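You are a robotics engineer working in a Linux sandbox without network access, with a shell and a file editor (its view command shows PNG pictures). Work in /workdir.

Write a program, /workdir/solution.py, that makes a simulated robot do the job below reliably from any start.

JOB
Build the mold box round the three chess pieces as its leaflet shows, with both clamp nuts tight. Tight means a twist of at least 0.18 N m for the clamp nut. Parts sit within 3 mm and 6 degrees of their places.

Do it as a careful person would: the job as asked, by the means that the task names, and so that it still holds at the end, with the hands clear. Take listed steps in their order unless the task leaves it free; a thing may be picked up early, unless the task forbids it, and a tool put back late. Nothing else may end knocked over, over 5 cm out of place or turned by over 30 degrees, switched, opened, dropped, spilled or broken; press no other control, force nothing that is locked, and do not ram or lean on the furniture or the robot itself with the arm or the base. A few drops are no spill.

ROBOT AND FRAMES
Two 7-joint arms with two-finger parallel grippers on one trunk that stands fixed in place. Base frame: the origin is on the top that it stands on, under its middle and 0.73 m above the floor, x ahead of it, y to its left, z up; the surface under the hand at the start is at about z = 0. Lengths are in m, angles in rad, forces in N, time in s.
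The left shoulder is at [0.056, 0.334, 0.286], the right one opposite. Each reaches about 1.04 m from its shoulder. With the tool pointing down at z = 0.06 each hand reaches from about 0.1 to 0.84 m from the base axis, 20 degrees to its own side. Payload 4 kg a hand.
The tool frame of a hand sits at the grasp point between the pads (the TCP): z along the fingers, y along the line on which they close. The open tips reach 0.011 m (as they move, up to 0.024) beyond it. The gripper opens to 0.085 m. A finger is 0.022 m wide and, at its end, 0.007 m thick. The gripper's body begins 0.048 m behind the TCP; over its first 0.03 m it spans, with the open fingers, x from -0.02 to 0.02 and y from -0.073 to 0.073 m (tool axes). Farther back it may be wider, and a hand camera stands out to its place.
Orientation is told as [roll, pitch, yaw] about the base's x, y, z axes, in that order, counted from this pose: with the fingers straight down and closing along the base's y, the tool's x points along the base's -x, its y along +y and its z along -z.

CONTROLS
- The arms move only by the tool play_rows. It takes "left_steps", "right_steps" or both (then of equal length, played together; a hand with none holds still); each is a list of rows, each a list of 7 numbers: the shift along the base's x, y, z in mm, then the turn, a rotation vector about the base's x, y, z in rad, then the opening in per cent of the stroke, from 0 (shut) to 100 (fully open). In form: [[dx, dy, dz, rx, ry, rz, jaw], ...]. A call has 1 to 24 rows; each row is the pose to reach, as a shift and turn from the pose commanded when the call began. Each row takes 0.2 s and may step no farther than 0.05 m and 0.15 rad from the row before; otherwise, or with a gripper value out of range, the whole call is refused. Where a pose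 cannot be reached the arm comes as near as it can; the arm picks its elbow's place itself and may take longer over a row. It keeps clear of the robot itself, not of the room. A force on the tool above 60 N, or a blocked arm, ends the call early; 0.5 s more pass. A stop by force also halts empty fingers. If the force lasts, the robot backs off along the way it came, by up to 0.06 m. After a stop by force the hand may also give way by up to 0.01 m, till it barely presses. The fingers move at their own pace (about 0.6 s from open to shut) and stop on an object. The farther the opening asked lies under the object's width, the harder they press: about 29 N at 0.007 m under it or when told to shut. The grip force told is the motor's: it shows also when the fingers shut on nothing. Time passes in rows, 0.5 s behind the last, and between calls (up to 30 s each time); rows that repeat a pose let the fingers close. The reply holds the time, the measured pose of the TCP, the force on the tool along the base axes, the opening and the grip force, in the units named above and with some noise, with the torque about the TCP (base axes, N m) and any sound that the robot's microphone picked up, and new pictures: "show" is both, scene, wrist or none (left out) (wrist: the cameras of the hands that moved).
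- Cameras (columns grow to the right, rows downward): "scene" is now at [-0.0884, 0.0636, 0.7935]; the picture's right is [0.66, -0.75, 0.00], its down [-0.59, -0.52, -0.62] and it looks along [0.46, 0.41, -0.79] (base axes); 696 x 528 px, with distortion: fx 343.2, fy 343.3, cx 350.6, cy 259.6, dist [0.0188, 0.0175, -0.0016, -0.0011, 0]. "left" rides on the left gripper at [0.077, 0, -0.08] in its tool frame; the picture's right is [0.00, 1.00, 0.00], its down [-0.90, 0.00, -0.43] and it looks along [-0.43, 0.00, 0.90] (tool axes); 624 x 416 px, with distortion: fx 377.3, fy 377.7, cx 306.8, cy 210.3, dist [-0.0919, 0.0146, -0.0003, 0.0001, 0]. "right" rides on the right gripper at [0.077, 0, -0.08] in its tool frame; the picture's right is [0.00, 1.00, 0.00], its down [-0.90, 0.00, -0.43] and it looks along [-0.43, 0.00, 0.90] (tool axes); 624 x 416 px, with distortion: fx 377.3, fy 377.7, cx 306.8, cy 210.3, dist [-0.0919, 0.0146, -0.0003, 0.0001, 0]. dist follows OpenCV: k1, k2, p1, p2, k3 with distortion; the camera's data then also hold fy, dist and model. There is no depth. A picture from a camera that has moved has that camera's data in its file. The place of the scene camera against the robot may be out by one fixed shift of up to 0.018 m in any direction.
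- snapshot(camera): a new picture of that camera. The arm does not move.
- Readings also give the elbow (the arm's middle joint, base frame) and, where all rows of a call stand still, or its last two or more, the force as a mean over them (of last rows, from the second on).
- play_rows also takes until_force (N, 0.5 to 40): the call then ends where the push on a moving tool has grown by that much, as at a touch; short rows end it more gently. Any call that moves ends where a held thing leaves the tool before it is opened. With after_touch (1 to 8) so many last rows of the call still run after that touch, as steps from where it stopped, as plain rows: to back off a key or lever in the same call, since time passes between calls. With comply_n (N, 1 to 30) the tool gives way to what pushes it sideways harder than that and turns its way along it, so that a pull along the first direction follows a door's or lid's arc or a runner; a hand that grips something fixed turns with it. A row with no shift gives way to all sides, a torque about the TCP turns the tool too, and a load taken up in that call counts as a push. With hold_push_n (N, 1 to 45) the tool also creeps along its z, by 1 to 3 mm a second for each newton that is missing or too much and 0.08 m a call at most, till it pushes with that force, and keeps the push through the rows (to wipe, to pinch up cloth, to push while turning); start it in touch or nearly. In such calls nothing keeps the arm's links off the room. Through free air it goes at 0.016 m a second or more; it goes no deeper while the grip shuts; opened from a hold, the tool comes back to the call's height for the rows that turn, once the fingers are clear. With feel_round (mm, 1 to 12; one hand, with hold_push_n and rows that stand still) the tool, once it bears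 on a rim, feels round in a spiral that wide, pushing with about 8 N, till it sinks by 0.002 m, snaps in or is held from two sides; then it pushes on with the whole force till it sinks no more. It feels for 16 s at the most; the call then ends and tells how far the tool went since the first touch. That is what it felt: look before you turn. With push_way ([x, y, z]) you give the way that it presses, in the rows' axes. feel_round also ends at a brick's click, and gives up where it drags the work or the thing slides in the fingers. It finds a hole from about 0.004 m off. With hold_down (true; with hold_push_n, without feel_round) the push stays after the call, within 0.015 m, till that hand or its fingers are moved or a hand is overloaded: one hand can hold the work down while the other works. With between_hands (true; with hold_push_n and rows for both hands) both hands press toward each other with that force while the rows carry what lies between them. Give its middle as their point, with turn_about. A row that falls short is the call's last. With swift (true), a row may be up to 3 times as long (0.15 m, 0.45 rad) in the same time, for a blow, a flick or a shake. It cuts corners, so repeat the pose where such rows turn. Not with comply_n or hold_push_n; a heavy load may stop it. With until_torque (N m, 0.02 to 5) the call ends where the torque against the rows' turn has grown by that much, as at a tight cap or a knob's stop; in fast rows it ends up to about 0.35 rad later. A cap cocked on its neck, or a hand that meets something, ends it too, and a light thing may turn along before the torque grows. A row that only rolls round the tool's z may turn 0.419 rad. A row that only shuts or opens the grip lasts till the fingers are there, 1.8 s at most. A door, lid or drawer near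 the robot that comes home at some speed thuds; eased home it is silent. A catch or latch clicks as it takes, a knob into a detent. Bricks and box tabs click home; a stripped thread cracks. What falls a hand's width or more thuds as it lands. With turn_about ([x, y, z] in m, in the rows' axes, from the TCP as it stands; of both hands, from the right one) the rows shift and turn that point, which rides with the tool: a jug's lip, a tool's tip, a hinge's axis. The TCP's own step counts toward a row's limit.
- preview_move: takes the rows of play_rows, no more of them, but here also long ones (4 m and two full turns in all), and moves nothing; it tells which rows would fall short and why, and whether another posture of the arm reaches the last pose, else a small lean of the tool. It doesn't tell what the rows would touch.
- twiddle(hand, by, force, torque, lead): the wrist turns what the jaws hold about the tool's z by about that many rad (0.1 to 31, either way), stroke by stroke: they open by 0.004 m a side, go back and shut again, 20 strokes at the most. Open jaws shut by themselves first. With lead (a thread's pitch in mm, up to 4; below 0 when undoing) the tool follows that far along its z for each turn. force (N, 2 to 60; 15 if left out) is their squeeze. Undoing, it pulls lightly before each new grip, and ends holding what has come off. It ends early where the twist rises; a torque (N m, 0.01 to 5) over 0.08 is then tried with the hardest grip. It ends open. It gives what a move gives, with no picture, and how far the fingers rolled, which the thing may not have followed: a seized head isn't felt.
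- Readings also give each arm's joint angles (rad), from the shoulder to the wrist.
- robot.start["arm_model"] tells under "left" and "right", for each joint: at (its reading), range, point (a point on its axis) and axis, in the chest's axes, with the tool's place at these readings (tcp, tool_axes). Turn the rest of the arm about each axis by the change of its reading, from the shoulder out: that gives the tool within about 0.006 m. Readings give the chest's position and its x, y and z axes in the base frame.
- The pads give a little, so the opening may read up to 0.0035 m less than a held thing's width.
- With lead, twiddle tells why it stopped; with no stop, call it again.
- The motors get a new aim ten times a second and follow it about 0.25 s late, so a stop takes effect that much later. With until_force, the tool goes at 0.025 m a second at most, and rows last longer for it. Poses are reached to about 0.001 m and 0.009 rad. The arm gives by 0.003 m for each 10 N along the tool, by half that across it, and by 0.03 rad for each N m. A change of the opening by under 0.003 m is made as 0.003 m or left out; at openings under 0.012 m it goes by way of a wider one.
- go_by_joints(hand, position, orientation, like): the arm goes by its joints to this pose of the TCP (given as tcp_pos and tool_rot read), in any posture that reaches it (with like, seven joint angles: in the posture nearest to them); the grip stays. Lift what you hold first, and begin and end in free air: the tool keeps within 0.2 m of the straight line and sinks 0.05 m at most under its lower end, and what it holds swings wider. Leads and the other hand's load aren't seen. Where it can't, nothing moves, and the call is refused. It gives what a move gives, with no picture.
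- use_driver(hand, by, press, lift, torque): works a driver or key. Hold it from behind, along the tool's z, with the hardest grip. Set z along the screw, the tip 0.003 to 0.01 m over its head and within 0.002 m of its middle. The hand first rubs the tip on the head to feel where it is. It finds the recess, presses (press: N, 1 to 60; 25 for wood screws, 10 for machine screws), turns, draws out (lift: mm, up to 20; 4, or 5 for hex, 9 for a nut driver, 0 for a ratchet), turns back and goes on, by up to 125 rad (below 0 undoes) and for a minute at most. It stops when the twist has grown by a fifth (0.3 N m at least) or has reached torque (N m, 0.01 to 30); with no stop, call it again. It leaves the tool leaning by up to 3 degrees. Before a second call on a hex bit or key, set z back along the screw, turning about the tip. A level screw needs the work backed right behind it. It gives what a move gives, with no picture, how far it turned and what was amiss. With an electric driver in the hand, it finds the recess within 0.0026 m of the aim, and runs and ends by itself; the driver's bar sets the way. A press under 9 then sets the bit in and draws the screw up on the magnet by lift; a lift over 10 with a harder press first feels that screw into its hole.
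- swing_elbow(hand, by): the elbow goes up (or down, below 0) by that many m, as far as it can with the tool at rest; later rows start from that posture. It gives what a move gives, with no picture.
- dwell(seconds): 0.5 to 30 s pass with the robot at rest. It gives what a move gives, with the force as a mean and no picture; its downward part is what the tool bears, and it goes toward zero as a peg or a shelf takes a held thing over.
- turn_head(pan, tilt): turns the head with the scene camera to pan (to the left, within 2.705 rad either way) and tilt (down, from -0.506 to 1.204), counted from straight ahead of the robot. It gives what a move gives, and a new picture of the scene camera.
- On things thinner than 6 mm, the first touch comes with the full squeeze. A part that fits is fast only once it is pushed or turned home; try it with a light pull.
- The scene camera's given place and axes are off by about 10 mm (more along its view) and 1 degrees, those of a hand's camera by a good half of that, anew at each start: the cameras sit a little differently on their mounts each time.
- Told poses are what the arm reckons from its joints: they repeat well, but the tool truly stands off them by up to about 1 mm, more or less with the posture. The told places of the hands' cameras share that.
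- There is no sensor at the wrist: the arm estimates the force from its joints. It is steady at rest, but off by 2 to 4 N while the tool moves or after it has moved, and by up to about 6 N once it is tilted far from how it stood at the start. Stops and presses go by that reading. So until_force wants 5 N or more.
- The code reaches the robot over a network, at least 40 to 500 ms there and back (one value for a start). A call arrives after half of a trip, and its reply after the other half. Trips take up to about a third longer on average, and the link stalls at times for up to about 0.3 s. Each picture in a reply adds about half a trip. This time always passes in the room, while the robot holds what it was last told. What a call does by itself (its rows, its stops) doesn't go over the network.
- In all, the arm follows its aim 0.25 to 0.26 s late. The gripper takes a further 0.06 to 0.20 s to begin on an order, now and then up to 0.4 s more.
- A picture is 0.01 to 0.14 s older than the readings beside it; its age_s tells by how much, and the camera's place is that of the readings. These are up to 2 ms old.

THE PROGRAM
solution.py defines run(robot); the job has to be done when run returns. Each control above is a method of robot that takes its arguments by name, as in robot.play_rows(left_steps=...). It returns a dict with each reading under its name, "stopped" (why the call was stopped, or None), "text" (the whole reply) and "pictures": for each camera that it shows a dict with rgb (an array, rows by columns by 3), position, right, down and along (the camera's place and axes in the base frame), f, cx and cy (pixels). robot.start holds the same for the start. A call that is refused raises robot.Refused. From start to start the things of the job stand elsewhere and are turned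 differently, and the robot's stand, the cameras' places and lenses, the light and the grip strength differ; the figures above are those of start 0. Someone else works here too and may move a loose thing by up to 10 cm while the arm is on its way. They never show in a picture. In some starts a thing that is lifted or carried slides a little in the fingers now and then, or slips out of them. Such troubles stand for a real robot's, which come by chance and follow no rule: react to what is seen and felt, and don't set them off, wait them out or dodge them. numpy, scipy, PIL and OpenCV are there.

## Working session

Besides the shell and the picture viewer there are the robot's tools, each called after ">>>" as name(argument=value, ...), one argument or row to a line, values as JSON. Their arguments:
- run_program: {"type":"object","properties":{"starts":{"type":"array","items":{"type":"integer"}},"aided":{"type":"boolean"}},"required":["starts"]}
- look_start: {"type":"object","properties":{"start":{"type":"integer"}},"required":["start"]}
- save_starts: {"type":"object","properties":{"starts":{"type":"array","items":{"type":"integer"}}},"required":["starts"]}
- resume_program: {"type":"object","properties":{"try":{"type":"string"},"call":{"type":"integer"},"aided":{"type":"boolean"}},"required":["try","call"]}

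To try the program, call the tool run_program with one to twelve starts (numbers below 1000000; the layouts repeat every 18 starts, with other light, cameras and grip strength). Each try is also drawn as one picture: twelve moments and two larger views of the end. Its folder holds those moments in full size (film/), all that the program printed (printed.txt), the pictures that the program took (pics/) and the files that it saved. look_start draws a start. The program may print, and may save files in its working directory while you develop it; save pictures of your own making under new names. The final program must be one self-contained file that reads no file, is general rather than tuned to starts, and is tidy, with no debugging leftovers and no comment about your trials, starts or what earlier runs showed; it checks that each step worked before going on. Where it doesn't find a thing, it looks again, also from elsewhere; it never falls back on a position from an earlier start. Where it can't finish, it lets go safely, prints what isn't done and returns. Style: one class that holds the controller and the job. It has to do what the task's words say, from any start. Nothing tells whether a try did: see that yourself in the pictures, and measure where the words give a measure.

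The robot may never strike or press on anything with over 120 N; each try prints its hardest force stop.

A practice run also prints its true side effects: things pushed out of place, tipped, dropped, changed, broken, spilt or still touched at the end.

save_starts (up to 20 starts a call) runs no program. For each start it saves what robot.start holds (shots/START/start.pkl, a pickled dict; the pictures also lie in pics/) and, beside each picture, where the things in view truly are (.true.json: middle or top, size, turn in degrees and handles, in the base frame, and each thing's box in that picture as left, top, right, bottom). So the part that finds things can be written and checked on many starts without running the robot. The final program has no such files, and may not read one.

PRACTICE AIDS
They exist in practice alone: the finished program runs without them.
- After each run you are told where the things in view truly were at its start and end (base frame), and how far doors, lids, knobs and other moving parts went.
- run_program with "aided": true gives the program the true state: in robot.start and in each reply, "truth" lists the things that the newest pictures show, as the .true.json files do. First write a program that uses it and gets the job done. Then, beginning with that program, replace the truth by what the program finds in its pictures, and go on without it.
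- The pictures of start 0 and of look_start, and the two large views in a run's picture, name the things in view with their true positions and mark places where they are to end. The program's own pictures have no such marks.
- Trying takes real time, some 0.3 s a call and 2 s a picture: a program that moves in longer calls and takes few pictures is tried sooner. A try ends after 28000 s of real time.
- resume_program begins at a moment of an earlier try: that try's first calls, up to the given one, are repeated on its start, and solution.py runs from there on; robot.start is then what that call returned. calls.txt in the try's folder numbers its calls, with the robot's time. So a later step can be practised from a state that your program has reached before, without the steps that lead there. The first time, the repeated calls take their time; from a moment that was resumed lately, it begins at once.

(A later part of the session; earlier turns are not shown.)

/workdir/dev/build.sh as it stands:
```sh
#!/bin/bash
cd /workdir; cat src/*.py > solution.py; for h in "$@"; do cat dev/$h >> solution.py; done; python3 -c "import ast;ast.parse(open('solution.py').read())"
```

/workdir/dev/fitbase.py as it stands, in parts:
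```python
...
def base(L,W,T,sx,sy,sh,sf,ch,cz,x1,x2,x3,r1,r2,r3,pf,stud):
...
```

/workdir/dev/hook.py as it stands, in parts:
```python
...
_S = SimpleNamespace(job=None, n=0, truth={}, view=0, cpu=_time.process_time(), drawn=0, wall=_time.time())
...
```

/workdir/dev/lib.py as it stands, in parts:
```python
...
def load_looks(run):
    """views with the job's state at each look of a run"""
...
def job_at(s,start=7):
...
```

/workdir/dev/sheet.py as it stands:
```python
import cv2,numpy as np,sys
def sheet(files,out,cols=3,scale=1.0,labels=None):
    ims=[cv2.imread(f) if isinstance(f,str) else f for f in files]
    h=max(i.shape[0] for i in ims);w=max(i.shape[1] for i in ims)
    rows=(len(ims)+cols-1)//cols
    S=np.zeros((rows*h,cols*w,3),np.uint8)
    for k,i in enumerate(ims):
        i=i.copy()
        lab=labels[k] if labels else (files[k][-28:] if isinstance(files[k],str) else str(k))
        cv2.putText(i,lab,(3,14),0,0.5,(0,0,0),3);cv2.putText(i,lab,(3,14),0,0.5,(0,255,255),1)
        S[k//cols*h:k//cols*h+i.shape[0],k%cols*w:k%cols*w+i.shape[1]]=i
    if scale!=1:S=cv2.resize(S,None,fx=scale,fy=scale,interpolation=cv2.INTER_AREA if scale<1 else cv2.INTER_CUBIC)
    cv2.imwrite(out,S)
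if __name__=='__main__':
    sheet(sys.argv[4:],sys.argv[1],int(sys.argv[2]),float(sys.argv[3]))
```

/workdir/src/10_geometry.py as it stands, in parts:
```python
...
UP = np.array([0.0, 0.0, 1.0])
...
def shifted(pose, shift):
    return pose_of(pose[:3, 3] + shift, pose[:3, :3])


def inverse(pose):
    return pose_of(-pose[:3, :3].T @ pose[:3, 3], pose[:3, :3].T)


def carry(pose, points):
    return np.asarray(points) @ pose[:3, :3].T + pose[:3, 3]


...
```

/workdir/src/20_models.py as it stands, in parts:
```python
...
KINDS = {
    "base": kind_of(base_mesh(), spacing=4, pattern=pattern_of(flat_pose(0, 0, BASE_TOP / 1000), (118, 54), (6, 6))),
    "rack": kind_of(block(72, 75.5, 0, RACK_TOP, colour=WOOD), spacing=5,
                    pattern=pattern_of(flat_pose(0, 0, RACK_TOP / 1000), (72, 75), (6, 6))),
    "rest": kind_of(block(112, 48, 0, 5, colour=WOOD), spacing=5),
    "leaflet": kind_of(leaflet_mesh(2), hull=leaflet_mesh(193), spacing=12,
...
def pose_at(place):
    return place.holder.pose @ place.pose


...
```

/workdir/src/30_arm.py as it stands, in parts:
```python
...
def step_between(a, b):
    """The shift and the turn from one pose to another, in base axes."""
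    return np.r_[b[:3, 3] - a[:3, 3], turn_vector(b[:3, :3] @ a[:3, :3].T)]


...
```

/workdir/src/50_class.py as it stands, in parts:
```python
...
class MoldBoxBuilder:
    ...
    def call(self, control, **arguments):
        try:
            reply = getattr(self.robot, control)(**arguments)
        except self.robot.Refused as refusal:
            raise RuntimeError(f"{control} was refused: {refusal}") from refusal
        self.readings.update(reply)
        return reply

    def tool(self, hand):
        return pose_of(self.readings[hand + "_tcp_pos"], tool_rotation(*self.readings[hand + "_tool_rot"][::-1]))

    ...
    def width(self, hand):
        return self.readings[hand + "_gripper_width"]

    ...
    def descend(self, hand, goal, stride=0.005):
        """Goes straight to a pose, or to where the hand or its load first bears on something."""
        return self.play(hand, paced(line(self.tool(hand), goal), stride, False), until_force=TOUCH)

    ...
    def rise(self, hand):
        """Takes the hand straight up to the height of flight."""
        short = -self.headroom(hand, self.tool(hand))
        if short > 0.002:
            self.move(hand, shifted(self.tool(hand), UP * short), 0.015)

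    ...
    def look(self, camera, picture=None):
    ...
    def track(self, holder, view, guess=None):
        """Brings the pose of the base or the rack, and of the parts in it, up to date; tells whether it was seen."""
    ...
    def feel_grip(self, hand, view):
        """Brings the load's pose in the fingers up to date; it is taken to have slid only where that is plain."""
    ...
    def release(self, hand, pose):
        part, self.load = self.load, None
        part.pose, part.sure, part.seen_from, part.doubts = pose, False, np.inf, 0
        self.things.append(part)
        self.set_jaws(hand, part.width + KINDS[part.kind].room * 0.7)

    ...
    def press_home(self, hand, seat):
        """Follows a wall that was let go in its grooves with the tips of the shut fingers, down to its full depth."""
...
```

```bash
cd /workdir; for s in 36 41 43; do echo "== $s"; grep -n -m1 -B32 -A8 "a post is not in its seat" runs/026_start$s/printed.txt | cut -c1-230 | grep -v "travel\|unwind"; done
```

```text
== 36
188-[204 t512 c72 w554] inserted post base [-2.5, -0.4, 2.9]
189-[205 t513 c72 w555] delivered post base [326.7 371.6   8. ] [ 0.   0.  -2.2]
190-[207 t515 c72 w558]   track base True [365.4 438.3   0. ] [  0.    0.  -92.2] err [ 0.4  0.3 -0.5] yaw -0 tilt 0
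191-[207 t515 c73 w558] filled [('corner post', array([68. , 35.2, 43. ]), 0, [0.008, 0.077]), ('corner post', array([ 67.8, -36.9,  43. ]), 0, [0.008, 0.077]), ('corner post', array([-68.1,  36. ,  43. ]), 0, [0.008, 0.077]), ('c
192-[207 t515 c75 w561] plan short wall [0.375 0.685] 1.79 left lean 0/0 w5 -> base [0.368 0.506 0.016] tilt 0
195-[211 t533 c75 w574]   track rack True [375.  664.7   0. ] [ 0.  0. -0.] 
196-[211 t533 c75 w574] measure short wall True [375.  684.7   4. ] [ 0.  0. -0.] err [-0.  -0.3  0. ] yaw -0 tilt 0
197-[211 t533 c75 w575] approached short wall [0.375 0.685] 1.46 left lean 0/0 w5 -> base [0.368 0.506 0.016] tilt 0
198-[214 t538 c75 w580]   shows short wall True [0. 0. 0.] err [-0.  -0.3  0. ] yaw -0 tilt 0
199-[216 t542 c75 w583]   forget short wall [0.375 0.685 0.004]
200-[217 t545 c75 w586] picked short wall width 0.0048 grip [ 0.8 -0.5 60.3] [-179.6    0.    -0.2]
202-[219 t547 c76 w590]   track base True [364.5 437.8   0. ] [  0.    0.  -92.2] err [-0.5 -0.2 -0.5] yaw -0 tilt 0
203-[219 t547 c76 w590]   grip [ 0.6  0.7 60.3] [-179.8    0.1   -0.4] 0.93 134 0.29 w 0.0048 err [ 0.2 -0.9 -0.4] yaw 0 tilt 0
204-[221 t549 c76 w594]   track base True [364.4 437.6   0. ] [  0.    0.  -92.3] err [-0.6 -0.4 -0.5] yaw -0 tilt 0
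205-[221 t549 c76 w594]   grip [ 0.7  0.8 60.3] [-179.7    0.    -0.5] 0.93 134 0.33 w 0.0048 err [ 0.  -0.9  0.2] yaw 0 tilt 0
206-[223 t554 c76 w603] inserted short wall base [-1.6, -0.6, -0.6]
207-[224 t556 c76 w605] delivered short wall base [367.1 505.5  16. ] [ 0.   0.  -2.3]
208-[227 t561 c76 w609] pressed 0.102 [-1.0, -0.5, 0.1]
209-[229 t563 c76 w613]   track base True [364.6 437.5   0. ] [  0.    0.  -92.2] err [-0.4 -0.5 -0.5] yaw -0 tilt 0
210-[229 t563 c76 w613]   sits post [-0.068 -0.036] False
212-[232 t569 c76 w620]   track base True [364.7 437.8   0. ] [  0.    0.  -92.2] err [-0.3 -0.2 -0.5] yaw -0 tilt 0
213-[232 t569 c76 w620]   sits post [-0.068 -0.036] False
215-[235 t577 c77 w629]   track base True [365.1 437.8   0. ] [  0.    0.  -92.1] err [ 0.1 -0.2 -0.5] yaw -0 tilt 0
216-[235 t577 c77 w629]   sits post [-0.068 -0.036] False
218-[237 t581 c77 w634]   track base True [364.8 438.    0. ] [  0.    0.  -92.2] err [-0.2 -0.  -0.5] yaw -0 tilt 0
219-[237 t581 c77 w634]   sits post [-0.068 -0.036] False
220:a post is not in its seat
221-[237 t581 c77 w634]   forget post [0.331 0.507 0.008]
222-[237 t581 c77 w634] inspected
223-[237 t581 c77 w634] filled [('short wall', array([-68.1,  -0.4,  47. ]), 0, [0.016, 0.078]), ('short wall', array([-167.3,    3.8,   35. ]), 0, [0.004, 0.066])]
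228-[247 t600 c78 w658] SETTLE post [265.6 508.2  21. ] [-84.9   0.6 -90.5] astray err [-0.1 -0.1 -1. ] yaw -0 tilt 95
== 41
164-[178 t412 c37 w443]   track base True [373.3  52.3   0. ] [   0.     0.  -104.6] err [ 0.3  0.3 -0.5] yaw 0 tilt 0
165-[178 t412 c37 w443]   sits pawn [0.039 0.   ] None
166-[178 t412 c37 w443]   sits post [ 0.068 -0.036] None
167-[178 t412 c37 w443]   sits post [0.068 0.036] None
168-[178 t412 c37 w443] filled [('corner post', array([ 68.6, -36.2,  43. ]), 0, [0.008, 0.077]), ('corner post', array([68.4, 36.1, 43. ]), 0, [0.008, 0.077]), ('corner post', array([-67.9, -35.6,  43. ]), 0, [0.008, 0.077]), ('c
169-[178 t412 c39 w446] plan short wall [0.375 0.286] 1.63 left lean 0/0 w5 -> base [ 0.356 -0.013  0.016] tilt 0
171-[181 t422 c39 w453]   track rack True [374.8 265.    0. ] [0. 0. 0.] 
172-[181 t422 c40 w453]   forget rook [0.194 0.069 0.   ]
173-[181 t422 c40 w454] measure short wall True [374.8 285.    4. ] [0. 0. 0.] err [-0.2 -0.   0. ] yaw 0 tilt 0
174-[181 t422 c41 w455] approached short wall [0.375 0.285] 1.58 left lean 0/0 w5 -> base [ 0.356 -0.013  0.016] tilt 0
175-[184 t428 c41 w460]   shows short wall True [0. 0. 0.] err [-0.2 -0.   0. ] yaw 0 tilt 0
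176-[186 t433 c41 w463]   forget short wall [0.375 0.285 0.004]
177-[187 t436 c41 w468] picked short wall width 0.0048 grip [-0.2  0.1 60.5] [-179.7    0.2    0.1]
179-[189 t439 c41 w473]   track base True [372.7  52.2   0. ] [   0.     0.  -104.6] err [-0.3  0.2 -0.5] yaw 0 tilt 0
180-[189 t439 c41 w473]   grip [ 0.4 -0.9 60.6] [-179.7    0.3    0.2] 0.69 137 0.6 w 0.0048 err [0.3 0.6 0. ] yaw -1 tilt 1
181-[191 t442 c41 w477]   track base True [372.3  52.3   0. ] [   0.     0.  -104.6] err [-0.7  0.3 -0.5] yaw 0 tilt 0
182-[191 t442 c41 w477]   grip [-0.  -0.7 60.6] [-179.7    0.3    0.2] 0.69 134 0.64 w 0.0048 err [ 0.3  0.7 -0.5] yaw -0 tilt 0
183-[193 t447 c41 w485] inserted short wall base [0.1, 1.4, 1.6]
184-[194 t449 c41 w487] delivered short wall base [355.2 -13.5  16. ] [  0.    0.  -14.6]
185-[197 t454 c41 w492] pressed 0.1017 [-0.9, 0.6, 4.3]
186-[199 t456 c42 w497]   track base False [372.3  52.3   0. ] [   0.     0.  -104.6] err [-0.7  0.3 -0.5] yaw 0 tilt 0
188-[202 t461 c42 w502]   track base True [372.9  52.5   0. ] [   0.     0.  -104.6] err [-0.1  0.5 -0.5] yaw 0 tilt 0
189-[202 t461 c42 w502]   sits post [0.068 0.036] False
191-[206 t470 c42 w512]   track base True [372.9  52.2   0. ] [   0.     0.  -104.6] err [-0.1  0.2 -0.5] yaw 0 tilt 0
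192-[206 t470 c42 w512]   sits post [0.068 0.036] False
194-[208 t474 c43 w517]   track base True [373.1  52.2   0. ] [   0.     0.  -104.5] err [ 0.1  0.2 -0.5] yaw 1 tilt 0
195-[208 t474 c43 w517]   sits post [0.068 0.036] False
196:a post is not in its seat
197-[208 t474 c43 w517]   forget post [ 0.391 -0.023  0.008]
198-[208 t474 c43 w517] inspected
199-[208 t474 c43 w517] filled [('short wall', array([68.1,  1. , 47. ]), 0, [0.016, 0.078]), ('short wall', array([-148.5,  -36.3,   35. ]), 0, [0.004, 0.066])]
204-[217 t495 c44 w539] SETTLE post [395.8 -25.8  30.5] [177.6 -71.7 -14.6] astray err [ 0.1 -0.4 -0.3] yaw -88 tilt 108
== 43
246-[296 t677 c64 w692] delivered short wall base [365.8 -51.2  16. ] [  0.    0.  -10.4]
247-[299 t682 c64 w697] pressed 0.1028 [-2.2, 1.4, 4.5]
248-[301 t684 c64 w701]   track base True [378.4  15.7   0. ] [   0.     0.  -100.4] err [ 0.4  0.7 -0.5] yaw -0 tilt 0
249-[301 t684 c64 w701] filled [('short wall', array([-264.3,  -51.8,   35. ]), 0, [0.004, 0.066]), ('short wall', array([68. , -1.2, 47. ]), 0, [0.016, 0.078])]
250-[301 t684 c65 w701] plan short wall [0.376 0.286] 1.61 left lean 0/0 w5 -> base [0.391 0.083 0.016] tilt 0
252-[303 t688 c65 w705]   track rack True [375.1 265.7   0. ] [ 0.   0.  -0.2] 
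253-[303 t688 c65 w706] measure short wall True [375.2 285.7   4. ] [ 0.   0.  -0.2] err [0.2 0.7 0. ] yaw -0 tilt 0
254-[303 t688 c65 w706] approached short wall [0.375 0.286] 1.59 left lean 0/0 w5 -> base [0.391 0.083 0.016] tilt 0
255-[306 t694 c66 w711]   shows short wall True [0. 0. 0.] err [0.2 0.7 0. ] yaw -0 tilt 0
256-[308 t698 c66 w715]   forget short wall [0.375 0.286 0.004]
257-[309 t700 c66 w719] picked short wall width 0.0049 grip [ 0.3  0.5 60.8] [-179.9    0.1    0.2]
259-[311 t703 c66 w723]   track base True [378.   16.5   0. ] [   0.     0.  -100.4] err [-0.   1.5 -0.5] yaw -0 tilt 0
260-[311 t703 c66 w723]   grip [ 0.4 -0.  60.7] [-179.8    0.1    0.1] 0.93 135 0.34 w 0.0049 err [0.1 0.1 0.8] yaw -0 tilt 0
261-[313 t705 c66 w726]   track base True [377.6  16.4   0. ] [   0.     0.  -100.4] err [-0.4  1.4 -0.5] yaw -0 tilt 0
262-[313 t705 c66 w726]   grip [-0.   0.2 60.8] [-179.9    0.1    0.1] 0.64 136 0.79 w 0.0049 err [-0.   0.2  0.6] yaw -0 tilt 0
263-[315 t710 c66 w736] inserted short wall base [-1.2, -0.4, -0.1]
264-[316 t711 c66 w738] delivered short wall base [389.8  83.3  16. ] [  0.    0.  -10.4]
265-[319 t716 c66 w744] pressed 0.1029 [-0.5, 0.9, 3.4]
266-[321 t718 c66 w749]   track base False [377.6  16.4   0. ] [   0.     0.  -100.4] err [-0.4  1.4 -0.5] yaw -0 tilt 0
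268-[323 t721 c67 w753]   track base True [378.6  15.9   0. ] [   0.     0.  -100.4] err [ 0.6  0.9 -0.5] yaw -0 tilt 0
269-[323 t721 c67 w753]   sits rook [-0.039  0.   ] None
270-[323 t721 c67 w754]   sits post [-0.068  0.036] False
272-[326 t728 c67 w762]   track base True [378.8  16.1   0. ] [   0.     0.  -100.5] err [ 0.8  1.1 -0.5] yaw -0 tilt 0
273-[326 t728 c67 w762]   sits rook [-0.039  0.   ] None
274-[326 t728 c67 w762]   sits post [-0.068  0.036] False
276-[329 t733 c67 w768]   track base True [378.5  16.1   0. ] [   0.     0.  -100.4] err [ 0.5  1.1 -0.5] yaw -0 tilt 0
277-[329 t733 c67 w768]   sits post [-0.068  0.036] False
278:a post is not in its seat
279-[329 t733 c67 w768]   forget post [0.426 0.076 0.008]
280-[329 t733 c67 w768] inspected
281-[329 t733 c67 w768] filled [('short wall', array([-67. ,   0.3,  47. ]), 0, [0.016, 0.078]), ('short wall', array([68.5, -1.1, 47. ]), 0, [0.016, 0.078])]
286-[340 t756 c69 w796] SETTLE post [493.5  62.7   8.7] [  70.7   -0.5 -100.6] astray err [0.5 0.7 0.1] yaw -91 tilt 109
```

```bash
cd /workdir; cat dev/t11.py | head -30; ls runs/026_start41 | head -80 | tr '\n' ' '; sed -n 186,202p runs/026_start41/calls.txt | cut -c1-250; ls runs/026_start41/pics | grep png | tr '\n' ' ' | cut -c1-1500
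```

```text
from lib import *
import pickle
def drops(run):
    d=glob.glob(f'/workdir/runs/{run}*')[0]; out=[]
    try: f=open(d+'/drops.pkl','rb')
    except: return out
    while True:
        try: out.append(pickle.load(f))
        except EOFError: return out
if __name__=='__main__':
  for st in (7,8,10,11,12,13,14):
    L=load_looks(f'014_start{st}')
    for d in drops(f'014_start{st}'):
        ls=[s['n'] for s in L if d['first']<=s['n']<=d['last']]
        t=d['truth']
        print(st,d['name'],t['centre'],'yaw',t['yaw'],'tilt',t['tilt'],t['foot_top_z'],ls, 'dist',round(float(np.hypot(*(np.array(t['centre'])-d['at'])[:2])),3))
  print(t)
calls.txt d054_measure.jpg d062_grip.jpg d064_grip.jpg d072_measure.jpg d080_grip.jpg d082_grip.jpg d093_measure.jpg d101_grip.jpg d103_grip.jpg d111_measure.jpg d119_grip.jpg d121_grip.jpg d129_measure.jpg d137_grip.jpg d139_grip.jpg d146_measure.jpg d154_grip.jpg d156_grip.jpg d163_measure.jpg d171_grip.jpg d173_grip.jpg d181_measure.jpg d189_grip.jpg d191_grip.jpg d202_sits_post.jpg d206_sits_post.jpg d208_sits_post.jpg d220_measure.jpg d242_measure.jpg d250_grip.jpg d252_grip.jpg d259_measure.jpg d267_grip.jpg d269_grip.jpg d279_measure.jpg d287_grip.jpg d289_grip.jpg d299_measure.jpg d307_grip.jpg d309_grip.jpg d319_measure.jpg d327_grip.jpg d329_grip.jpg d334_sits_rook.jpg d343_measure.jpg d351_grip.jpg d353_grip.jpg d365_measure.jpg d373_grip.jpg d375_grip.jpg film film.png looks.pkl pics printed.txt solution.py state_037.pkl state_052.pkl state_069.pkl state_087.pkl state_108.pkl state_126.pkl state_144.pkl state_161.pkl state_178.pkl state_208.pkl state_217.pkl state_231.pkl state_240.pkl state_257.pkl state_277.pkl state_297.pkl state_317.pkl state_337.pkl state_363.pkl state_385.pkl state_440.pkl 186 432.8 s play_rows
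187 435.8 s play_rows
188 439.3 s play_rows
189 439.6 s snapshot
190 441.5 s play_rows
191 441.7 s snapshot
192 443.1 s play_rows
193 447.3 s play_rows
194 448.8 s play_rows
195 450.7 s play_rows
196 452.1 s play_rows
197 454.3 s play_rows
198 456.3 s play_rows
199 456.6 s snapshot
200 459.8 s play_rows
201 461.3 s swing_elbow
202 461.6 s snapshot
000_left.png 000_right.png 000_scene.png 007_scene.png 008_scene.png 009_scene.png 010_scene.png 015_left.png 021_left.png 023_left.png 027_left.png 036_right.png 040_right.png 044_right.png 050_right.png 052_right.png 055_right.png 057_right.png 061_right.png 064_right.png 066_right.png 069_right.png 071_right.png 075_right.png 081_right.png 083_right.png 089_right.png 093_right.png 097_right.png 103_right.png 105_right.png 111_right.png 118_left.png 122_left.png 128_left.png 130_left.png 135_left.png 139_left.png 142_left.png 148_left.png 150_left.png 155_left.png 159_left.png 162_left.png 168_left.png 170_left.png 175_left.png 177_left.png 181_left.png 186_left.png 189_left.png 194_left.png 196_left.png 200_left.png 205_left.png 207_left.png 213_left.png 216_left.png 219_left.png 225_left.png 227_left.png 236_left.png 239_left.png 243_left.png 245_left.png 247_left.png 250_left.png 253_left.png 255_left.png 258_left.png 262_left.png 274_left.png 278_left.png 280_left.png 283_left.png 286_left.png 291_left.png 293_left.png 298_left.png 301_left.png 304_left.png 309_left.png 311_left.png 320_left.png 322_left.png 325_left.png 330_left.png 332_left.png 341_left.png 343_left.png 346_left.png 351_left.png 353_left.png 362_left.png 364_left.png 367_left.png 372_left.png 375_left.png 380_left.png 383_left.png 389_right.png 393_right.png 398_right.png 400_right.png 410_right.png 412_right.png 414_right.png 417_right.png 423_right.png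 425_right.png 435_right.png 437_right.png 439_r
```

```bash
cd /workdir/dev; cat > t39.py <<'EOF'
from lib import *
ims=[]
for run,ns in (('026_start41',(191,199,202)),('026_start36',(221,229,232)),('026_start43',(313,321,323))):
    L=load_looks(run)
    for n in ns:
        s=next(s for s in L if s['n']==n); ims.append(cv2.imread(s['file']))
cv2.imwrite('../v/a.jpg',np.vstack([np.hstack(ims[i:i+3]) for i in (0,3,6)]))
EOF
python3 t39.py
```

```text
(no output)
```

View /workdir/v/a.jpg

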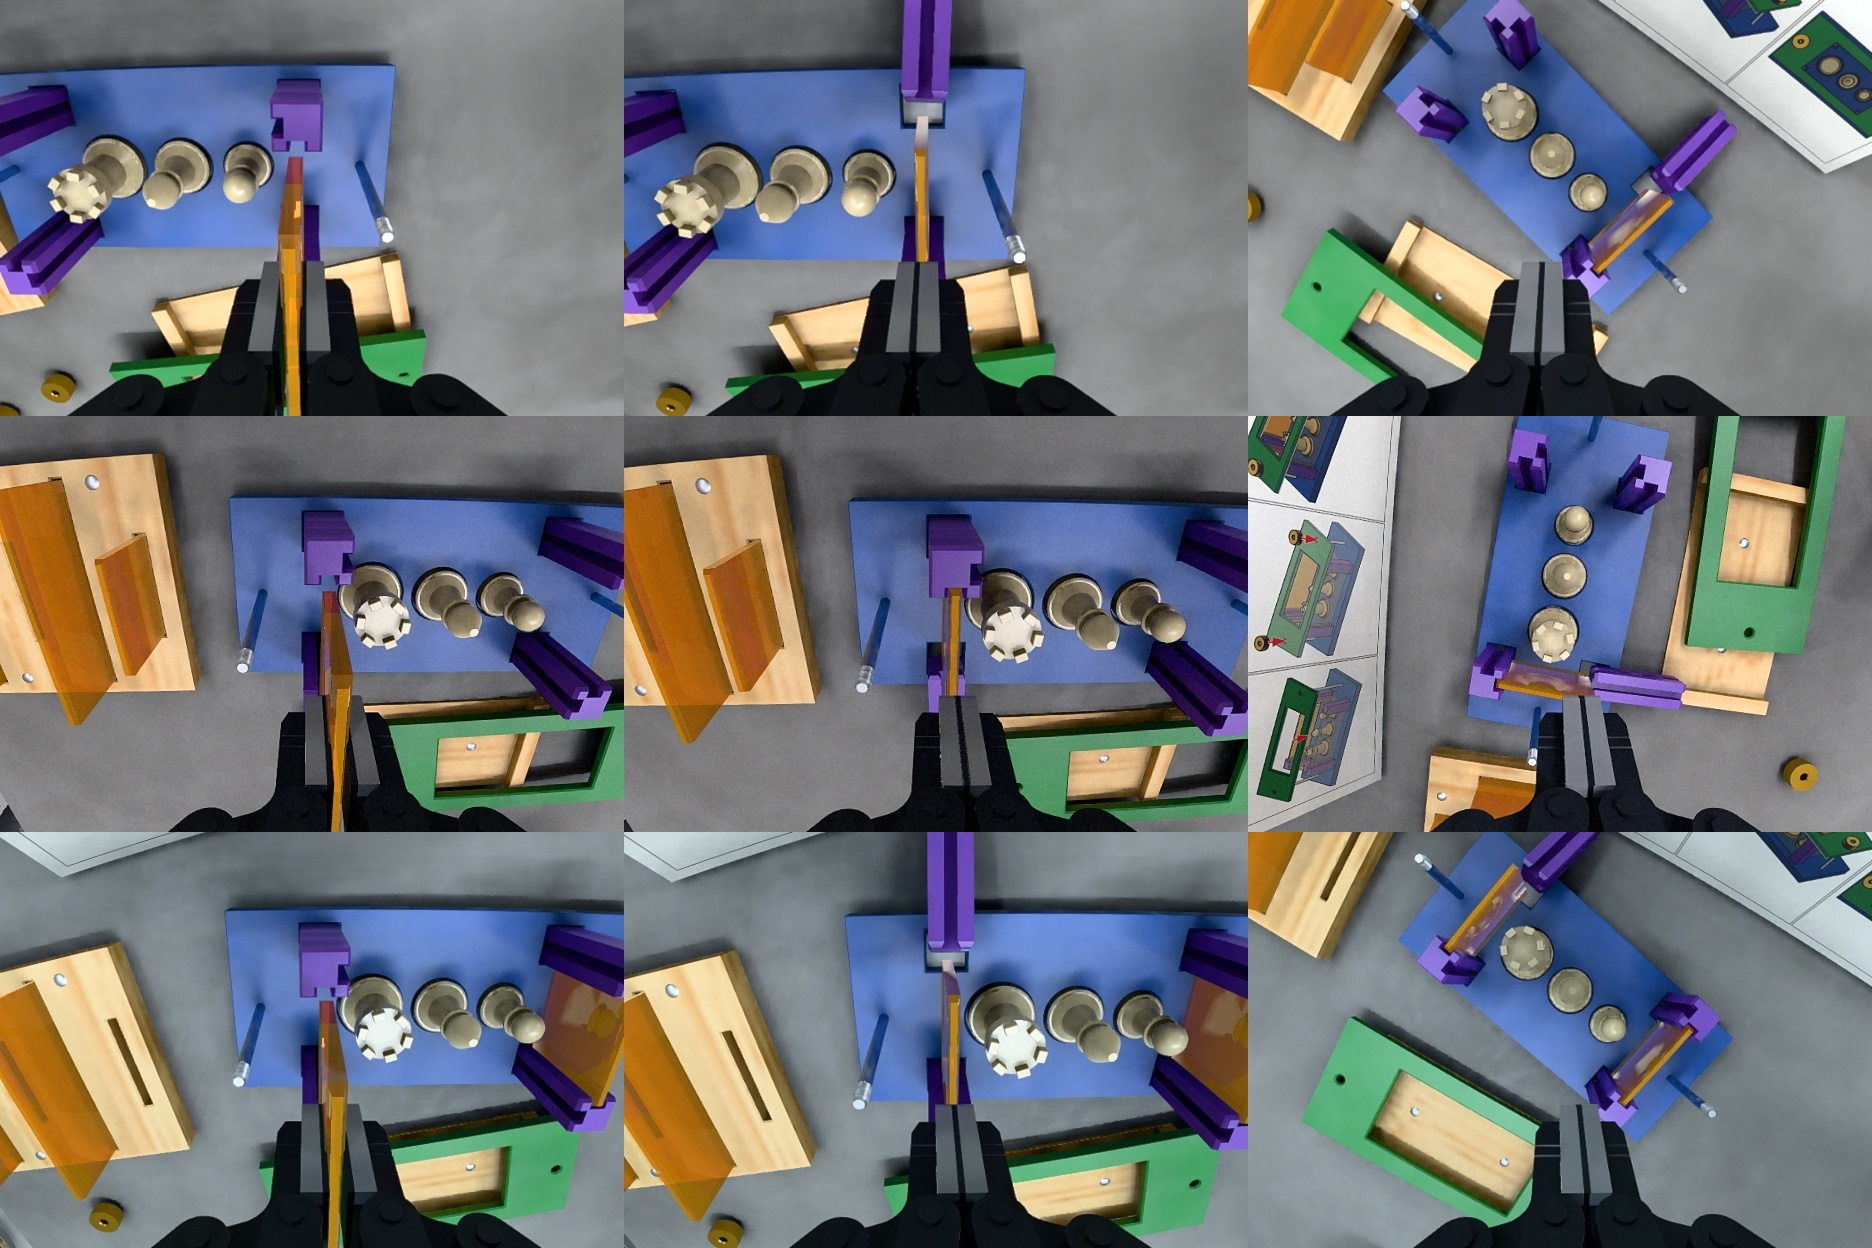

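```bash
cd /workdir/dev; cat > resume_look.py <<'EOF'
"""resume_look.py RUN N : dev/res.py with the job's state at the look of call N"""
from lib import *
import base64,zlib
run,n=sys.argv[1],int(sys.argv[2])
d=glob.glob(f"/workdir/runs/{run}*")[0]
last=max(k for k in (int(p[-7:-4]) for p in glob.glob(d+'/state_*.pkl')) if k<=n)
S=pickle.load(open(f'{d}/state_{last:03d}.pkl','rb'))
s=next(s for s in load_looks(run) if s['n']==n); J=job_at(s,int(d.split('start')[1]))
for k in ('things','base','seats','load','active'): S[k]=getattr(J,k)
S['jaws'][J.active]=0 if J.load else s['width']
b=base64.b64encode(zlib.compress(pickle.dumps(S))).decode()
open("/workdir/dev/res.py","w").write(f"\n_RESUME = ({n}, {b!r})\n"); print(d,last,len(b))
EOF
python3 resume_look.py 026_start41 191
cat > x_wall.py <<'EOF'

def _peek(J, h, tag):
    J.call("snapshot", camera="scene"); a = {}
    T = list(_S.truth); J.call("snapshot", camera=h); T += list(_S.truth)
    out = []
    for t in T:
        c = 1000 * carry(inverse(J.base.pose), t["centre"])
        if t["name"] in ("corner post", "short wall", "long wall") and c[0] > 30 and c[0] < 110:
            row = (t["name"][-4:], np.round(c, 1).tolist(), t["tilt"], t["foot_top_z"])
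            if row not in out: out.append(row)
    print(tag, np.round(1000 * carry(inverse(J.base.pose), J.tool(h)[:3, 3]), 1), J.readings[h + "_ft_force"], J.width(h), sorted(out, key=lambda r: r[1][1]), flush=True)
def _after_resume(J):
    h, part = J.active, J.load
    place = J.seats[8]
    way = min((place.pose @ w for w in KINDS[part.kind].turns), key=lambda w: np.abs(step_between(J.base.pose @ w, J.tool(h) @ part.grip)[3:]).sum())
    view = J.look(h); J.track(J.base, view); J.feel_grip(h, view)
    goal = lambda z: shifted(J.base.pose @ way, UP * z) @ inverse(part.grip)
    J.descend(h, goal(place.depth + 0.004), 0.01); _peek(J, h, "above")
    for z in (0.055, 0.04, 0.028, place.stop - 0.0015):
        J.descend(h, goal(z), 0.003); _peek(J, h, f"z {z}")
    J.release(h, pose_at(place)); _peek(J, h, "released")
    J.rise(h); _peek(J, h, "risen")
    J.press_home(h, place); _peek(J, h, "pressed")
    J.rise(h); _peek(J, h, "end")
    J.run = lambda: None
EOF
sed -i 's/print(("." \* 99 + "\\n") \* 0 + " " \* 2500 + "end")/print("end")/' hook.py; tail -3 hook.py; ./build.sh hook.py res.py x_wall.py
```

```text
/workdir/runs/026_start41 178 353988
    except Exception: _tb.print_exc(file=__import__("sys").stdout)
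    _log("end")
    print("end")
```

>>> resume_program(
  try="026_start41",
  call=191,
  aided=true,
)

```text
start 41: the program ran to its end; ended at 463 s after 29 calls; force stops 0; side effects: none; picture: runs/027_start41/film.png
truly, at the start (base frame, m): mold base middle [0.373, 0.052, 0.049], turned -105.0 degrees; resin rook middle [0.437, -0.29, 0.025], turned 94.0 degrees; resin bishop middle [0.359, -0.188, 0.028], turned -122.0 degrees; resin pawn middle [0.232, -0.243, 0.022], turned -52.0 degrees; corner post middle [0.279, -0.209, 0.035], turned -24.0 degrees; corner post middle [0.259, -0.105, 0.035], turned 97.0 degrees; corner post middle [0.49, -0.201, 0.035], turned -134.0 degrees; corner post middle [0.251, -0.147, 0.035], turned 60.0 degrees; long wall middle [0.375, 0.325, 0.035], turned 0.0 degrees; long wall middle [0.375, 0.245, 0.035], turned 0.0 degrees; short wall middle [0.375, 0.285, 0.035], turned 0.0 degrees; short wall middle [0.375, 0.205, 0.035], turned 0.0 degrees; top frame middle [0.184, 0.054, 0.016], turned -97.0 degrees; clamp nut middle [0.213, 0.243, 0.007], turned 29.0 degrees; clamp nut middle [0.185, 0.326, 0.007], turned 1.0 degrees; leaflet middle [0.582, 0.063, 0.133], turned -94.0 degrees
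truly, at the end (base frame, m): mold base middle [0.373, 0.052, 0.049], turned -105.0 degrees; resin rook middle [0.383, 0.09, 0.036], turned 94.0 degrees; resin bishop middle [0.372, 0.051, 0.039], turned -77.0 degrees; resin pawn middle [0.363, 0.014, 0.033], turned -36.0 degrees; corner post middle [0.283, 0.004, 0.021], turned 165.0 degrees; corner post middle [0.391, -0.023, 0.043], turned 75.0 degrees; corner post middle [0.355, 0.127, 0.043], turned -104.0 degrees; corner post middle [0.425, 0.109, 0.043], turned 166.0 degrees; long wall middle [0.375, 0.325, 0.035], turned 0.0 degrees; long wall middle [0.375, 0.245, 0.035], turned 0.0 degrees; short wall middle [0.355, -0.013, 0.047], turned -15.0 degrees; short wall middle [0.375, 0.205, 0.035], turned 0.0 degrees; top frame middle [0.184, 0.054, 0.016], turned -97.0 degrees; clamp nut middle [0.213, 0.243, 0.007], turned 29.0 degrees; clamp nut middle [0.185, 0.326, 0.007], turned 1.0 degrees; leaflet middle [0.582, 0.063, 0.133], turned -94.0 degrees
wall 11:41:13
[192 t439 c0 w420]   track base True [372.8  52.5   0. ] [   0.     0.  -104.6] err [-0.2  0.5 -0.5] yaw 0 tilt 0
[192 t439 c0 w420]   grip [ 0.1 -0.7 60.6] [-179.8    0.2    0.2] 0.69 134 0.63 w 0.0048 err [ 0.1  0.4 -1.4] yaw -0 tilt 0
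above [ 68.9  -0.2 142. ] [-0.8, -0.1, 1.4] 0.0048 [('post', [68.6, -35.7, 43.0], 0, [0.008, 0.077]), ('wall', [68.8, -0.5, 113.0], 0, [0.082, 0.144]), ('post', [68.5, 36.6, 43.0], 0, [0.008, 0.077])]
z 0.055 [ 68.3   0.6 130.9] [0.3, 0.0, 1.6] 0.0048 [('post', [68.6, -35.7, 43.0], 0, [0.008, 0.077]), ('wall', [68.6, 0.5, 102.0], 0, [0.071, 0.133]), ('wall', [68.6, 0.5, 102.0], 0, [0.071, 0.134]), ('post', [68.5, 36.6, 43.0], 0, [0.008, 0.077])]
z 0.04 [ 68.5  -0.2 117.2] [0.9, -0.2, 1.0] 0.0048 [('post', [68.6, -35.7, 43.0], 0, [0.008, 0.077]), ('post', [68.6, -35.7, 43.0], 0, [0.008, 0.078]), ('wall', [68.8, -0.5, 88.0], 0, [0.057, 0.119]), ('post', [68.5, 36.6, 43.0], 0, [0.008, 0.077])]
z 0.028 [ 68.6   0.5 104.1] [-1.3, 0.1, 1.4] 0.0048 [('post', [68.6, -35.7, 43.0], 0, [0.008, 0.077]), ('wall', [68.6, 0.5, 75.0], 1, [0.044, 0.107]), ('wall', [68.6, 0.5, 76.0], 1, [0.044, 0.107]), ('post', [68.5, 36.6, 43.0], 0, [0.008, 0.077])]
z 0.016499999999999997 [68.5  0.  93.4] [-0.9, -0.6, 0.5] 0.0048 [('post', [68.6, -35.7, 43.0], 0, [0.008, 0.077]), ('wall', [68.6, 0.5, 65.0], 0, [0.033, 0.096]), ('wall', [68.6, 0.5, 65.0], 0, [0.034, 0.096]), ('post', [68.5, 36.6, 43.0], 0, [0.008, 0.077])]
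released [68.5  0.  93.6] [-1.1, -0.6, 0.8] 0.018 [('post', [69.5, -74.7, 21.0], 105, [0.002, 0.039]), ('wall', [67.8, -0.8, 47.0], 0, [0.016, 0.078]), ('post', [68.5, 36.6, 43.0], 0, [0.008, 0.077])]
risen [ 68.5   0.  136.6] [-1.4, -0.7, -1.3] 0.018 [('post', [69.5, -74.7, 21.0], 105, [0.002, 0.039]), ('wall', [67.8, -0.8, 47.0], 0, [0.016, 0.078]), ('post', [68.5, 36.6, 43.0], 0, [0.008, 0.077])]
[215 t460 c1 w457] pressed 0.1018 [-1.3, 1.4, 3.2]
pressed [ 68.6  -0.  101.8] [-1.3, 1.4, 3.2] 0.0 [('post', [69.5, -74.7, 21.0], 105, [0.002, 0.039]), ('wall', [67.8, -0.8, 47.0], 0, [0.016, 0.078]), ('wall', [68.8, -0.5, 47.0], 0, [0.016, 0.078]), ('post', [68.5, 36.6, 43.0], 0, [0.008, 0.077])]
end [ 68.5   0.  136.2] [-1.1, 1.4, -1.8] 0.0 [('post', [69.5, -74.7, 21.0], 105, [0.002, 0.039]), ('wall', [67.8, -0.8, 47.0], 0, [0.016, 0.078]), ('post', [68.5, 36.6, 43.0], 0, [0.008, 0.077])]
[220 t462 c1 w464] end
end
```

```bash
cd /workdir; sed -i 's/^WALL_RELEASE = 34 .*/WALL_RELEASE = 20       # low enough that the wall does not jolt a post out of its socket as it drops/' src/20_models.py; f(){ grep -v "travel\|unwind\|  sits.*None" runs/026_start$1/printed.txt | cut -c1-${4:-200} | sed -n "$2,$3p"; }; f 37 20 48; echo ....; grep -n "rack" runs/026_start37/printed.txt | head -5; echo; echo == 39; f 39 18 100 170
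```

```text
[ 62 t190 c20 w166]    rest [231.4 446.9   0. ] [ 0.   0.  90.3] False 
[ 62 t190 c20 w166]    rack [ 315.9 -865.5    0. ] [  0.    0.  -89.7] False 
[ 62 t190 c20 w166]    short wall [ 255.9 -865.9    4. ] [  0.    0.  -89.7] False err [ -119.1 -1470.9     0. ] yaw -90 tilt 0
[ 62 t190 c20 w166]    long wall [ 295.9 -865.6    4. ] [  0.    0.  -89.7] False err [  -79.1 -1510.6     0. ] yaw -90 tilt 0
[ 62 t190 c20 w166]    short wall [ 335.9 -865.4    4. ] [  0.    0.  -89.7] False err [  -39.1 -1470.4     0. ] yaw -90 tilt 0
[ 62 t190 c20 w166]    long wall [ 375.9 -865.2    4. ] [  0.    0.  -89.7] False err [    0.9 -1510.2     0. ] yaw -90 tilt 0
[ 62 t190 c20 w166]    post [452.1 501.4  -0. ] [  0.   -0.  -99.7] False err [-1.9  0.4 -0.5] yaw -1 tilt 0
[ 62 t190 c20 w166]    nut [146.5 541.5  -0.2] [-0. -0.  0.] False err [ 0.5  0.5 -0.2] yaw 25 tilt 0
[ 62 t190 c20 w166]    bishop [267.3 288.5  -0.2] [-0. -0.  0.] False err [-0.7  1.5 -0.7] yaw -178 tilt 0
[ 62 t190 c20 w166]    pawn [230.7 466.5  -0. ] [ 0.  0. -0.] False err [-351.3  298.5    0.2] yaw -27 tilt 0
[ 62 t190 c20 w166]    nut [142.8 358.3  -0.3] [-0. -0.  0.] False err [-1.2  0.3 -0.3] yaw -180 tilt 0
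[ 62 t190 c20 w166]    post [411.  184.1  -0. ] [-0.  -0.  75.9] False err [ 0.   2.1 -0.5] yaw -0 tilt 0
[ 62 t190 c20 w166]    rook [275.1 191.9   0. ] [ 0.  0. -0.] False err [ 0.2  0.9 -1.5] yaw 145 tilt 0
[ 62 t190 c20 w166]    post [100.2 225.3  -0. ] [ 0. -0. 88.] False err [-0.8  0.3 -0.5] yaw -1 tilt 0
[ 62 t190 c20 w166]    post [219.2 239.2  -0. ] [  0.  -0. -94.] False err [-0.8  1.2 -0.5] yaw -0 tilt 0
[ 62 t190 c24 w171] plan rook [0.275 0.192] 1.58 left lean 10/10 w27 -> base [0.37  0.47  0.011] tilt 0
[ 67 t214 c25 w192] measure rook True [274.6 191.8   0. ] [ 0. -0.  0.] err [-0.4  0.8 -1.5] yaw 145 tilt 0
[ 67 t214 c28 w197] approached rook [0.275 0.192] 1.20 left lean 10/10 w27 -> base [0.37  0.47  0.011] tilt 0
[ 70 t223 c28 w204]   shows rook True [ 0.1 -0.7  0. ] err [-0.3  0.1 -1.4] yaw 144 tilt 0
[ 72 t227 c28 w207]   forget rook [0.275 0.191 0.   ]
[ 73 t230 c28 w210] picked rook width 0.0268 grip [ 7.5  0.1 53.8] [175.    8.6 -30.5]
[ 75 t234 c28 w216]   track base True [370.3 430.9   0. ] [  0.   0. -90.] err [ 0.3  0.9 -0.5] yaw -0 tilt 0
[ 75 t234 c28 w216]   grip [ 7.7  0.5 53.8] [175.2   8.7 -30.5] 0.99 185 0.25 w 0.0268 err [ 0.9 -0.1 -0.9] yaw 145 tilt 0
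[ 77 t238 c29 w221]   track base True [370.7 430.2   0. ] [  0.   0. -90.] err [ 0.7  0.2 -0.5] yaw -0 tilt 0
[ 77 t238 c29 w222]   grip [ 7.7  0.3 53.6] [175.2   8.7 -30.5] 0.79 189 0.62 w 0.0268 err [ 0.2  0.3 -1.2] yaw 145 tilt 0
[ 79 t241 c29 w225] inserted rook base [1.8, 0.1, 4.5]
[ 80 t243 c29 w227] delivered rook base [370.7 469.2  11. ] [  0.   0. -90.]
[ 82 t245 c29 w229]   track base True [370.6 430.7   0. ] [  0.   0. -90.] err [ 0.6  0.7 -0.5] yaw -0 tilt 0
[ 82 t245 c29 w229] filled [('resin rook', array([-38.3,  -0.6,  36. ]), 0, [0.011, 0.06])]
....
44:[ 62 t190 c20 w166]    rack [ 315.9 -865.5    0. ] [  0.    0.  -89.7] False 
67:[ 75 t234 c28 w216]   track base True [370.3 430.9   0. ] [  0.   0. -90.] err [ 0.3  0.9 -0.5] yaw -0 tilt 0
69:[ 77 t238 c29 w221]   track base True [370.7 430.2   0. ] [  0.   0. -90.] err [ 0.7  0.2 -0.5] yaw -0 tilt 0
73:[ 82 t245 c29 w229]   track base True [370.6 430.7   0. ] [  0.   0. -90.] err [ 0.6  0.7 -0.5] yaw -0 tilt 0
83:[ 93 t275 c39 w268]   track base True [370.4 430.9   0. ] [  0.    0.  -90.1] err [ 0.4  0.9 -0.5] yaw -0 tilt 0

== 39
[ 63 t200 c21 w181]    rest [180.6 479.9   0. ] [ 0.   0.  90.2] False 
[ 63 t200 c21 w181]    pawn [411.8 442.3  -0.1] [-0. -0.  0.] False err [-1.2  0.3  0.1] yaw -102 tilt 0
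[ 63 t200 c21 w181]    rook [390.  311.8   0. ] [-0. -0. -0.] True err [-1.  -0.2 -1.5] yaw 74 tilt 0
[ 63 t200 c21 w181]    rook [180.6 512.7  -0. ] [ 0.  0. -0.] False err [-210.4  200.7   -1.5] yaw 74 tilt 0
[ 63 t200 c21 w181]    bishop [303.6 273.1  -0.1] [-0. -0.  0.] False err [-0.4  0.1 -0.6] yaw -173 tilt 0
[ 63 t200 c21 w181]    post [149.1 317.   -0. ] [ 0.  -0.  80.2] False err [ 0.1  0.  -0.5] yaw -90 tilt 0
[ 63 t200 c21 w181]    post [215.5 278.4   0. ] [  0.  -0. -17.] False err [-0.5  0.4 -0.5] yaw 1 tilt 0
[ 63 t200 c21 w181]    nut [126.4 689.2  -0.1] [-0.  0.  0.] False err [ 0.4  0.2 -0.1] yaw 17 tilt 0
[ 63 t200 c21 w181]    nut [ 76.1 683.6  -0. ] [-0. -0. -0.] False err [ 1.1 -0.4 -0. ] yaw 97 tilt 0
[ 63 t200 c21 w181]    rack [325.8 715.    0. ] [ 0.  0. -0.] False 
[ 63 t200 c21 w181]    short wall [325.8 655.    4. ] [ 0.  0. -0.] False err [ 0.8 -0.   0. ] yaw -0 tilt 0
[ 63 t200 c21 w181]    long wall [325.8 695.    4. ] [ 0.  0. -0.] False err [ 0.8 -0.   0. ] yaw -0 tilt 0
[ 63 t200 c21 w181]    short wall [325.8 735.    4. ] [ 0.  0. -0.] False err [ 0.8 -0.   0. ] yaw -0 tilt 0
[ 63 t200 c21 w181]    long wall [325.9 775.    4. ] [ 0.  0. -0.] False err [ 0.9 -0.   0. ] yaw -0 tilt 0
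[ 63 t200 c21 w181]    post [208.9 209.5  -0. ] [  -0.    -0.  -157.3] False err [-0.1 -0.5 -0.5] yaw -2 tilt 0
[ 63 t200 c21 w181]    post [379.9 200.3   0. ] [ -0.    0.  119.5] False err [ 0.9  0.3 -0.5] yaw -2 tilt 0
[ 63 t200 c22 w184] plan rook [0.39  0.312] 0.92 left lean 0/0 w27 -> base [0.32  0.519 0.011] tilt 0
[ 66 t209 c23 w192] measure rook True [390.8 311.6   0. ] [ 0. -0. -0.] err [-0.2 -0.4 -1.5] yaw 74 tilt 0
[ 66 t209 c24 w193] approached rook [0.391 0.312] 0.85 left lean 0/0 w27 -> base [0.32  0.519 0.011] tilt 0
[ 69 t217 c24 w199]   shows rook True [-0.7 -0.2 -0. ] err [-0.9 -0.5 -1.5] yaw 74 tilt 0
[ 71 t221 c24 w203]   forget rook [0.39  0.311 0.   ]
[ 72 t224 c24 w207] picked rook width 0.0268 grip [ 0.2 -0.5 54.2] [179.9   0.1 -90. ]
[ 74 t227 c24 w211]   track base True [320.6 479.8   0. ] [  0.    0.  -90.2] err [ 0.6 -0.2 -0.5] yaw -0 tilt 0
[ 74 t227 c24 w211]   grip [ 0.5  0.4 54. ] [179.8   0.1 -90. ] 0.98 97 0.26 w 0.0268 err [ 0.2 -0.7 -0.5] yaw 75 tilt 0
[ 76 t232 c24 w218]   track base True [320.2 479.5   0. ] [  0.    0.  -90.1] err [ 0.2 -0.5 -0.5] yaw -0 tilt 0
[ 76 t232 c25 w218]   grip [ 0.4  0.6 54.1] [179.8   0.2 -90. ] 0.86 108 0.49 w 0.0268 err [-0.3 -0.5 -0.5] yaw 75 tilt 0
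[ 78 t235 c25 w223] inserted rook base [-1.7, 0.2, 5.7]
[ 79 t237 c25 w224] delivered rook base [320.3 518.5  11. ] [  0.    0.  -90.1]
[ 81 t239 c25 w227]   track base True [320.2 479.7   0. ] [  0.    0.  -90.1] err [ 0.2 -0.3 -0.5] yaw -0 tilt 0
[ 81 t239 c25 w227] filled [('resin rook', array([-40.3,   0.7,  36. ]), 0, [0.011, 0.06])]
[ 81 t239 c28 w231] plan bishop [0.304 0.273] 1.44 left lean 10/10 w18 -> base [0.32  0.478 0.011] tilt 0
[ 84 t248 c29 w238] measure pawn True [300.6 273.8  -0. ] [ 0. -0.  0.] err [-112.4 -168.2    0.2] yaw -102 tilt 0
[ 84 t248 c29 w238] approached NONE
[ 84 t248 c29 w238] filled [('resin bishop', array([206.8, -15.6,  28. ]), 0, [0.0, 0.055])]
[ 84 t248 c29 w238]   forget rook [ 0.181  0.513 -0.   ]
[ 84 t248 c29 w238]   forget pawn [ 0.413  0.442 -0.   ]
[ 97 t272 c30 w260] examined ['bishop'] [0.411 0.443 0.02 ]
[110 t298 c32 w284] examined ['bishop'] [0.26  0.741 0.02 ]
[126 t336 c33 w318] examined ['bishop'] [0.159 0.53  0.02 ]
[133 t353 c34 w333] examined ['bishop'] [0.595 0.852 0.02 ]
[152 t405 c37 w379] examined ['bishop'] [0.525 0.584 0.02 ]
the left hand found no way
the left hand found no way
the left hand found no way
the left hand found no way
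the left hand found no way
the left hand found no way
[171 t440 c43 w411] examined ['bishop'] [0.675 0.592 0.02 ]
the left hand found no way
[182 t466 c46 w433] examined ['bishop'] [0.675 0.283 0.02 ]
[184 t472 c47 w436] examined ['bishop'] [0.674 0.093 0.02 ]
[220 t562 c50 w511] examined ['bishop'] [0.411 0.442 0.02 ]
[227 t578 c51 w526] examined ['bishop'] [0.2   0.482 0.02 ]
[236 t601 c53 w543] examined ['bishop'] [0.489 0.572 0.02 ]
[247 t646 c56 w581] examined ['bishop'] [0.547 0.485 0.02 ]
[255 t667 c57 w599] examined ['bishop'] [0.489 0.665 0.02 ]
[267 t694 c59 w624] examined ['bishop'] [0.164 0.502 0.02 ]
[287 t746 c61 w666] SETTLE bishop [198.2 536.9  24. ] [105.2  14.4  13.6] astray err [-101.3  237.7  -11. ] yaw -159 tilt 0
[287 t746 c61 w666] examined ['bishop'] [0.201 0.532 0.02 ]
[287 t746 c61 w666] sought bishop
[287 t746 c68 w673] plan NONE
[287 t746 c68 w673]   forget bishop [0.198 0.537 0.024]
[287 t746 c68 w673] TROUBLE RuntimeError('there is no way to take the bishop')
there is no way to take the bishop
[289 t757 c68 w682]   track base True [320.7 479.4   0. ] [  0.    0.  -90.1] err [ 0.7 -0.6 -0.5] yaw -0 tilt 0
[289 t757 c68 w682] inspected
[304 t797 c70 w717] SETTLE bishop [289.8 658.1  38.9] [-136.   -18.1  118.6] astray err [-33.9 381.4  -7.9] yaw -54 tilt 0
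[304 t797 c70 w717] examined ['bishop'] [0.272 0.651 0.02 ]
[304 t797 c70 w717] sought bishop
[304 t797 c78 w725] plan NONE
[304 t797 c78 w725]   forget bishop [0.29  0.658 0.039]
[304 t797 c78 w725] TROUBLE RuntimeError('there is no way to take the bishop')
there is no way to take the bishop
[306 t808 c78 w733]   track base True [321.2 479.6   0. ] [  0.    0.  -90.1] err [ 1.2 -0.4 -0.5] yaw -0 tilt 0
[306 t808 c78 w733] inspected
[306 t808 c78 w733]   forget nut [ 0.126  0.689 -0.   ]
[315 t826 c80 w751] SETTLE bishop [255.7 655.4  15.4] [ -85.4  -27.8 -104.2] astray err [-21.5 376.7 -10.6] yaw 83 tilt 0
[315 t826 c80 w751] examined ['bishop', 'nut'] [0.274 0.656 0.02 ]
[318 t832 c80 w756] examined ['nut'] [0.271 0.732 0.02 ]
[324 t843 c81 w767] SETTLE nut [126.  689.2   0. ] [-0.  0.  0.]  err [-0.   0.2  0. ] yaw 17 tilt 0
[324 t843 c81 w767] examined ['nut'] [0.13  0.689 0.02 ]
[324 t843 c81 w767] sought bishop
[324 t843 c90 w779] plan NONE
```

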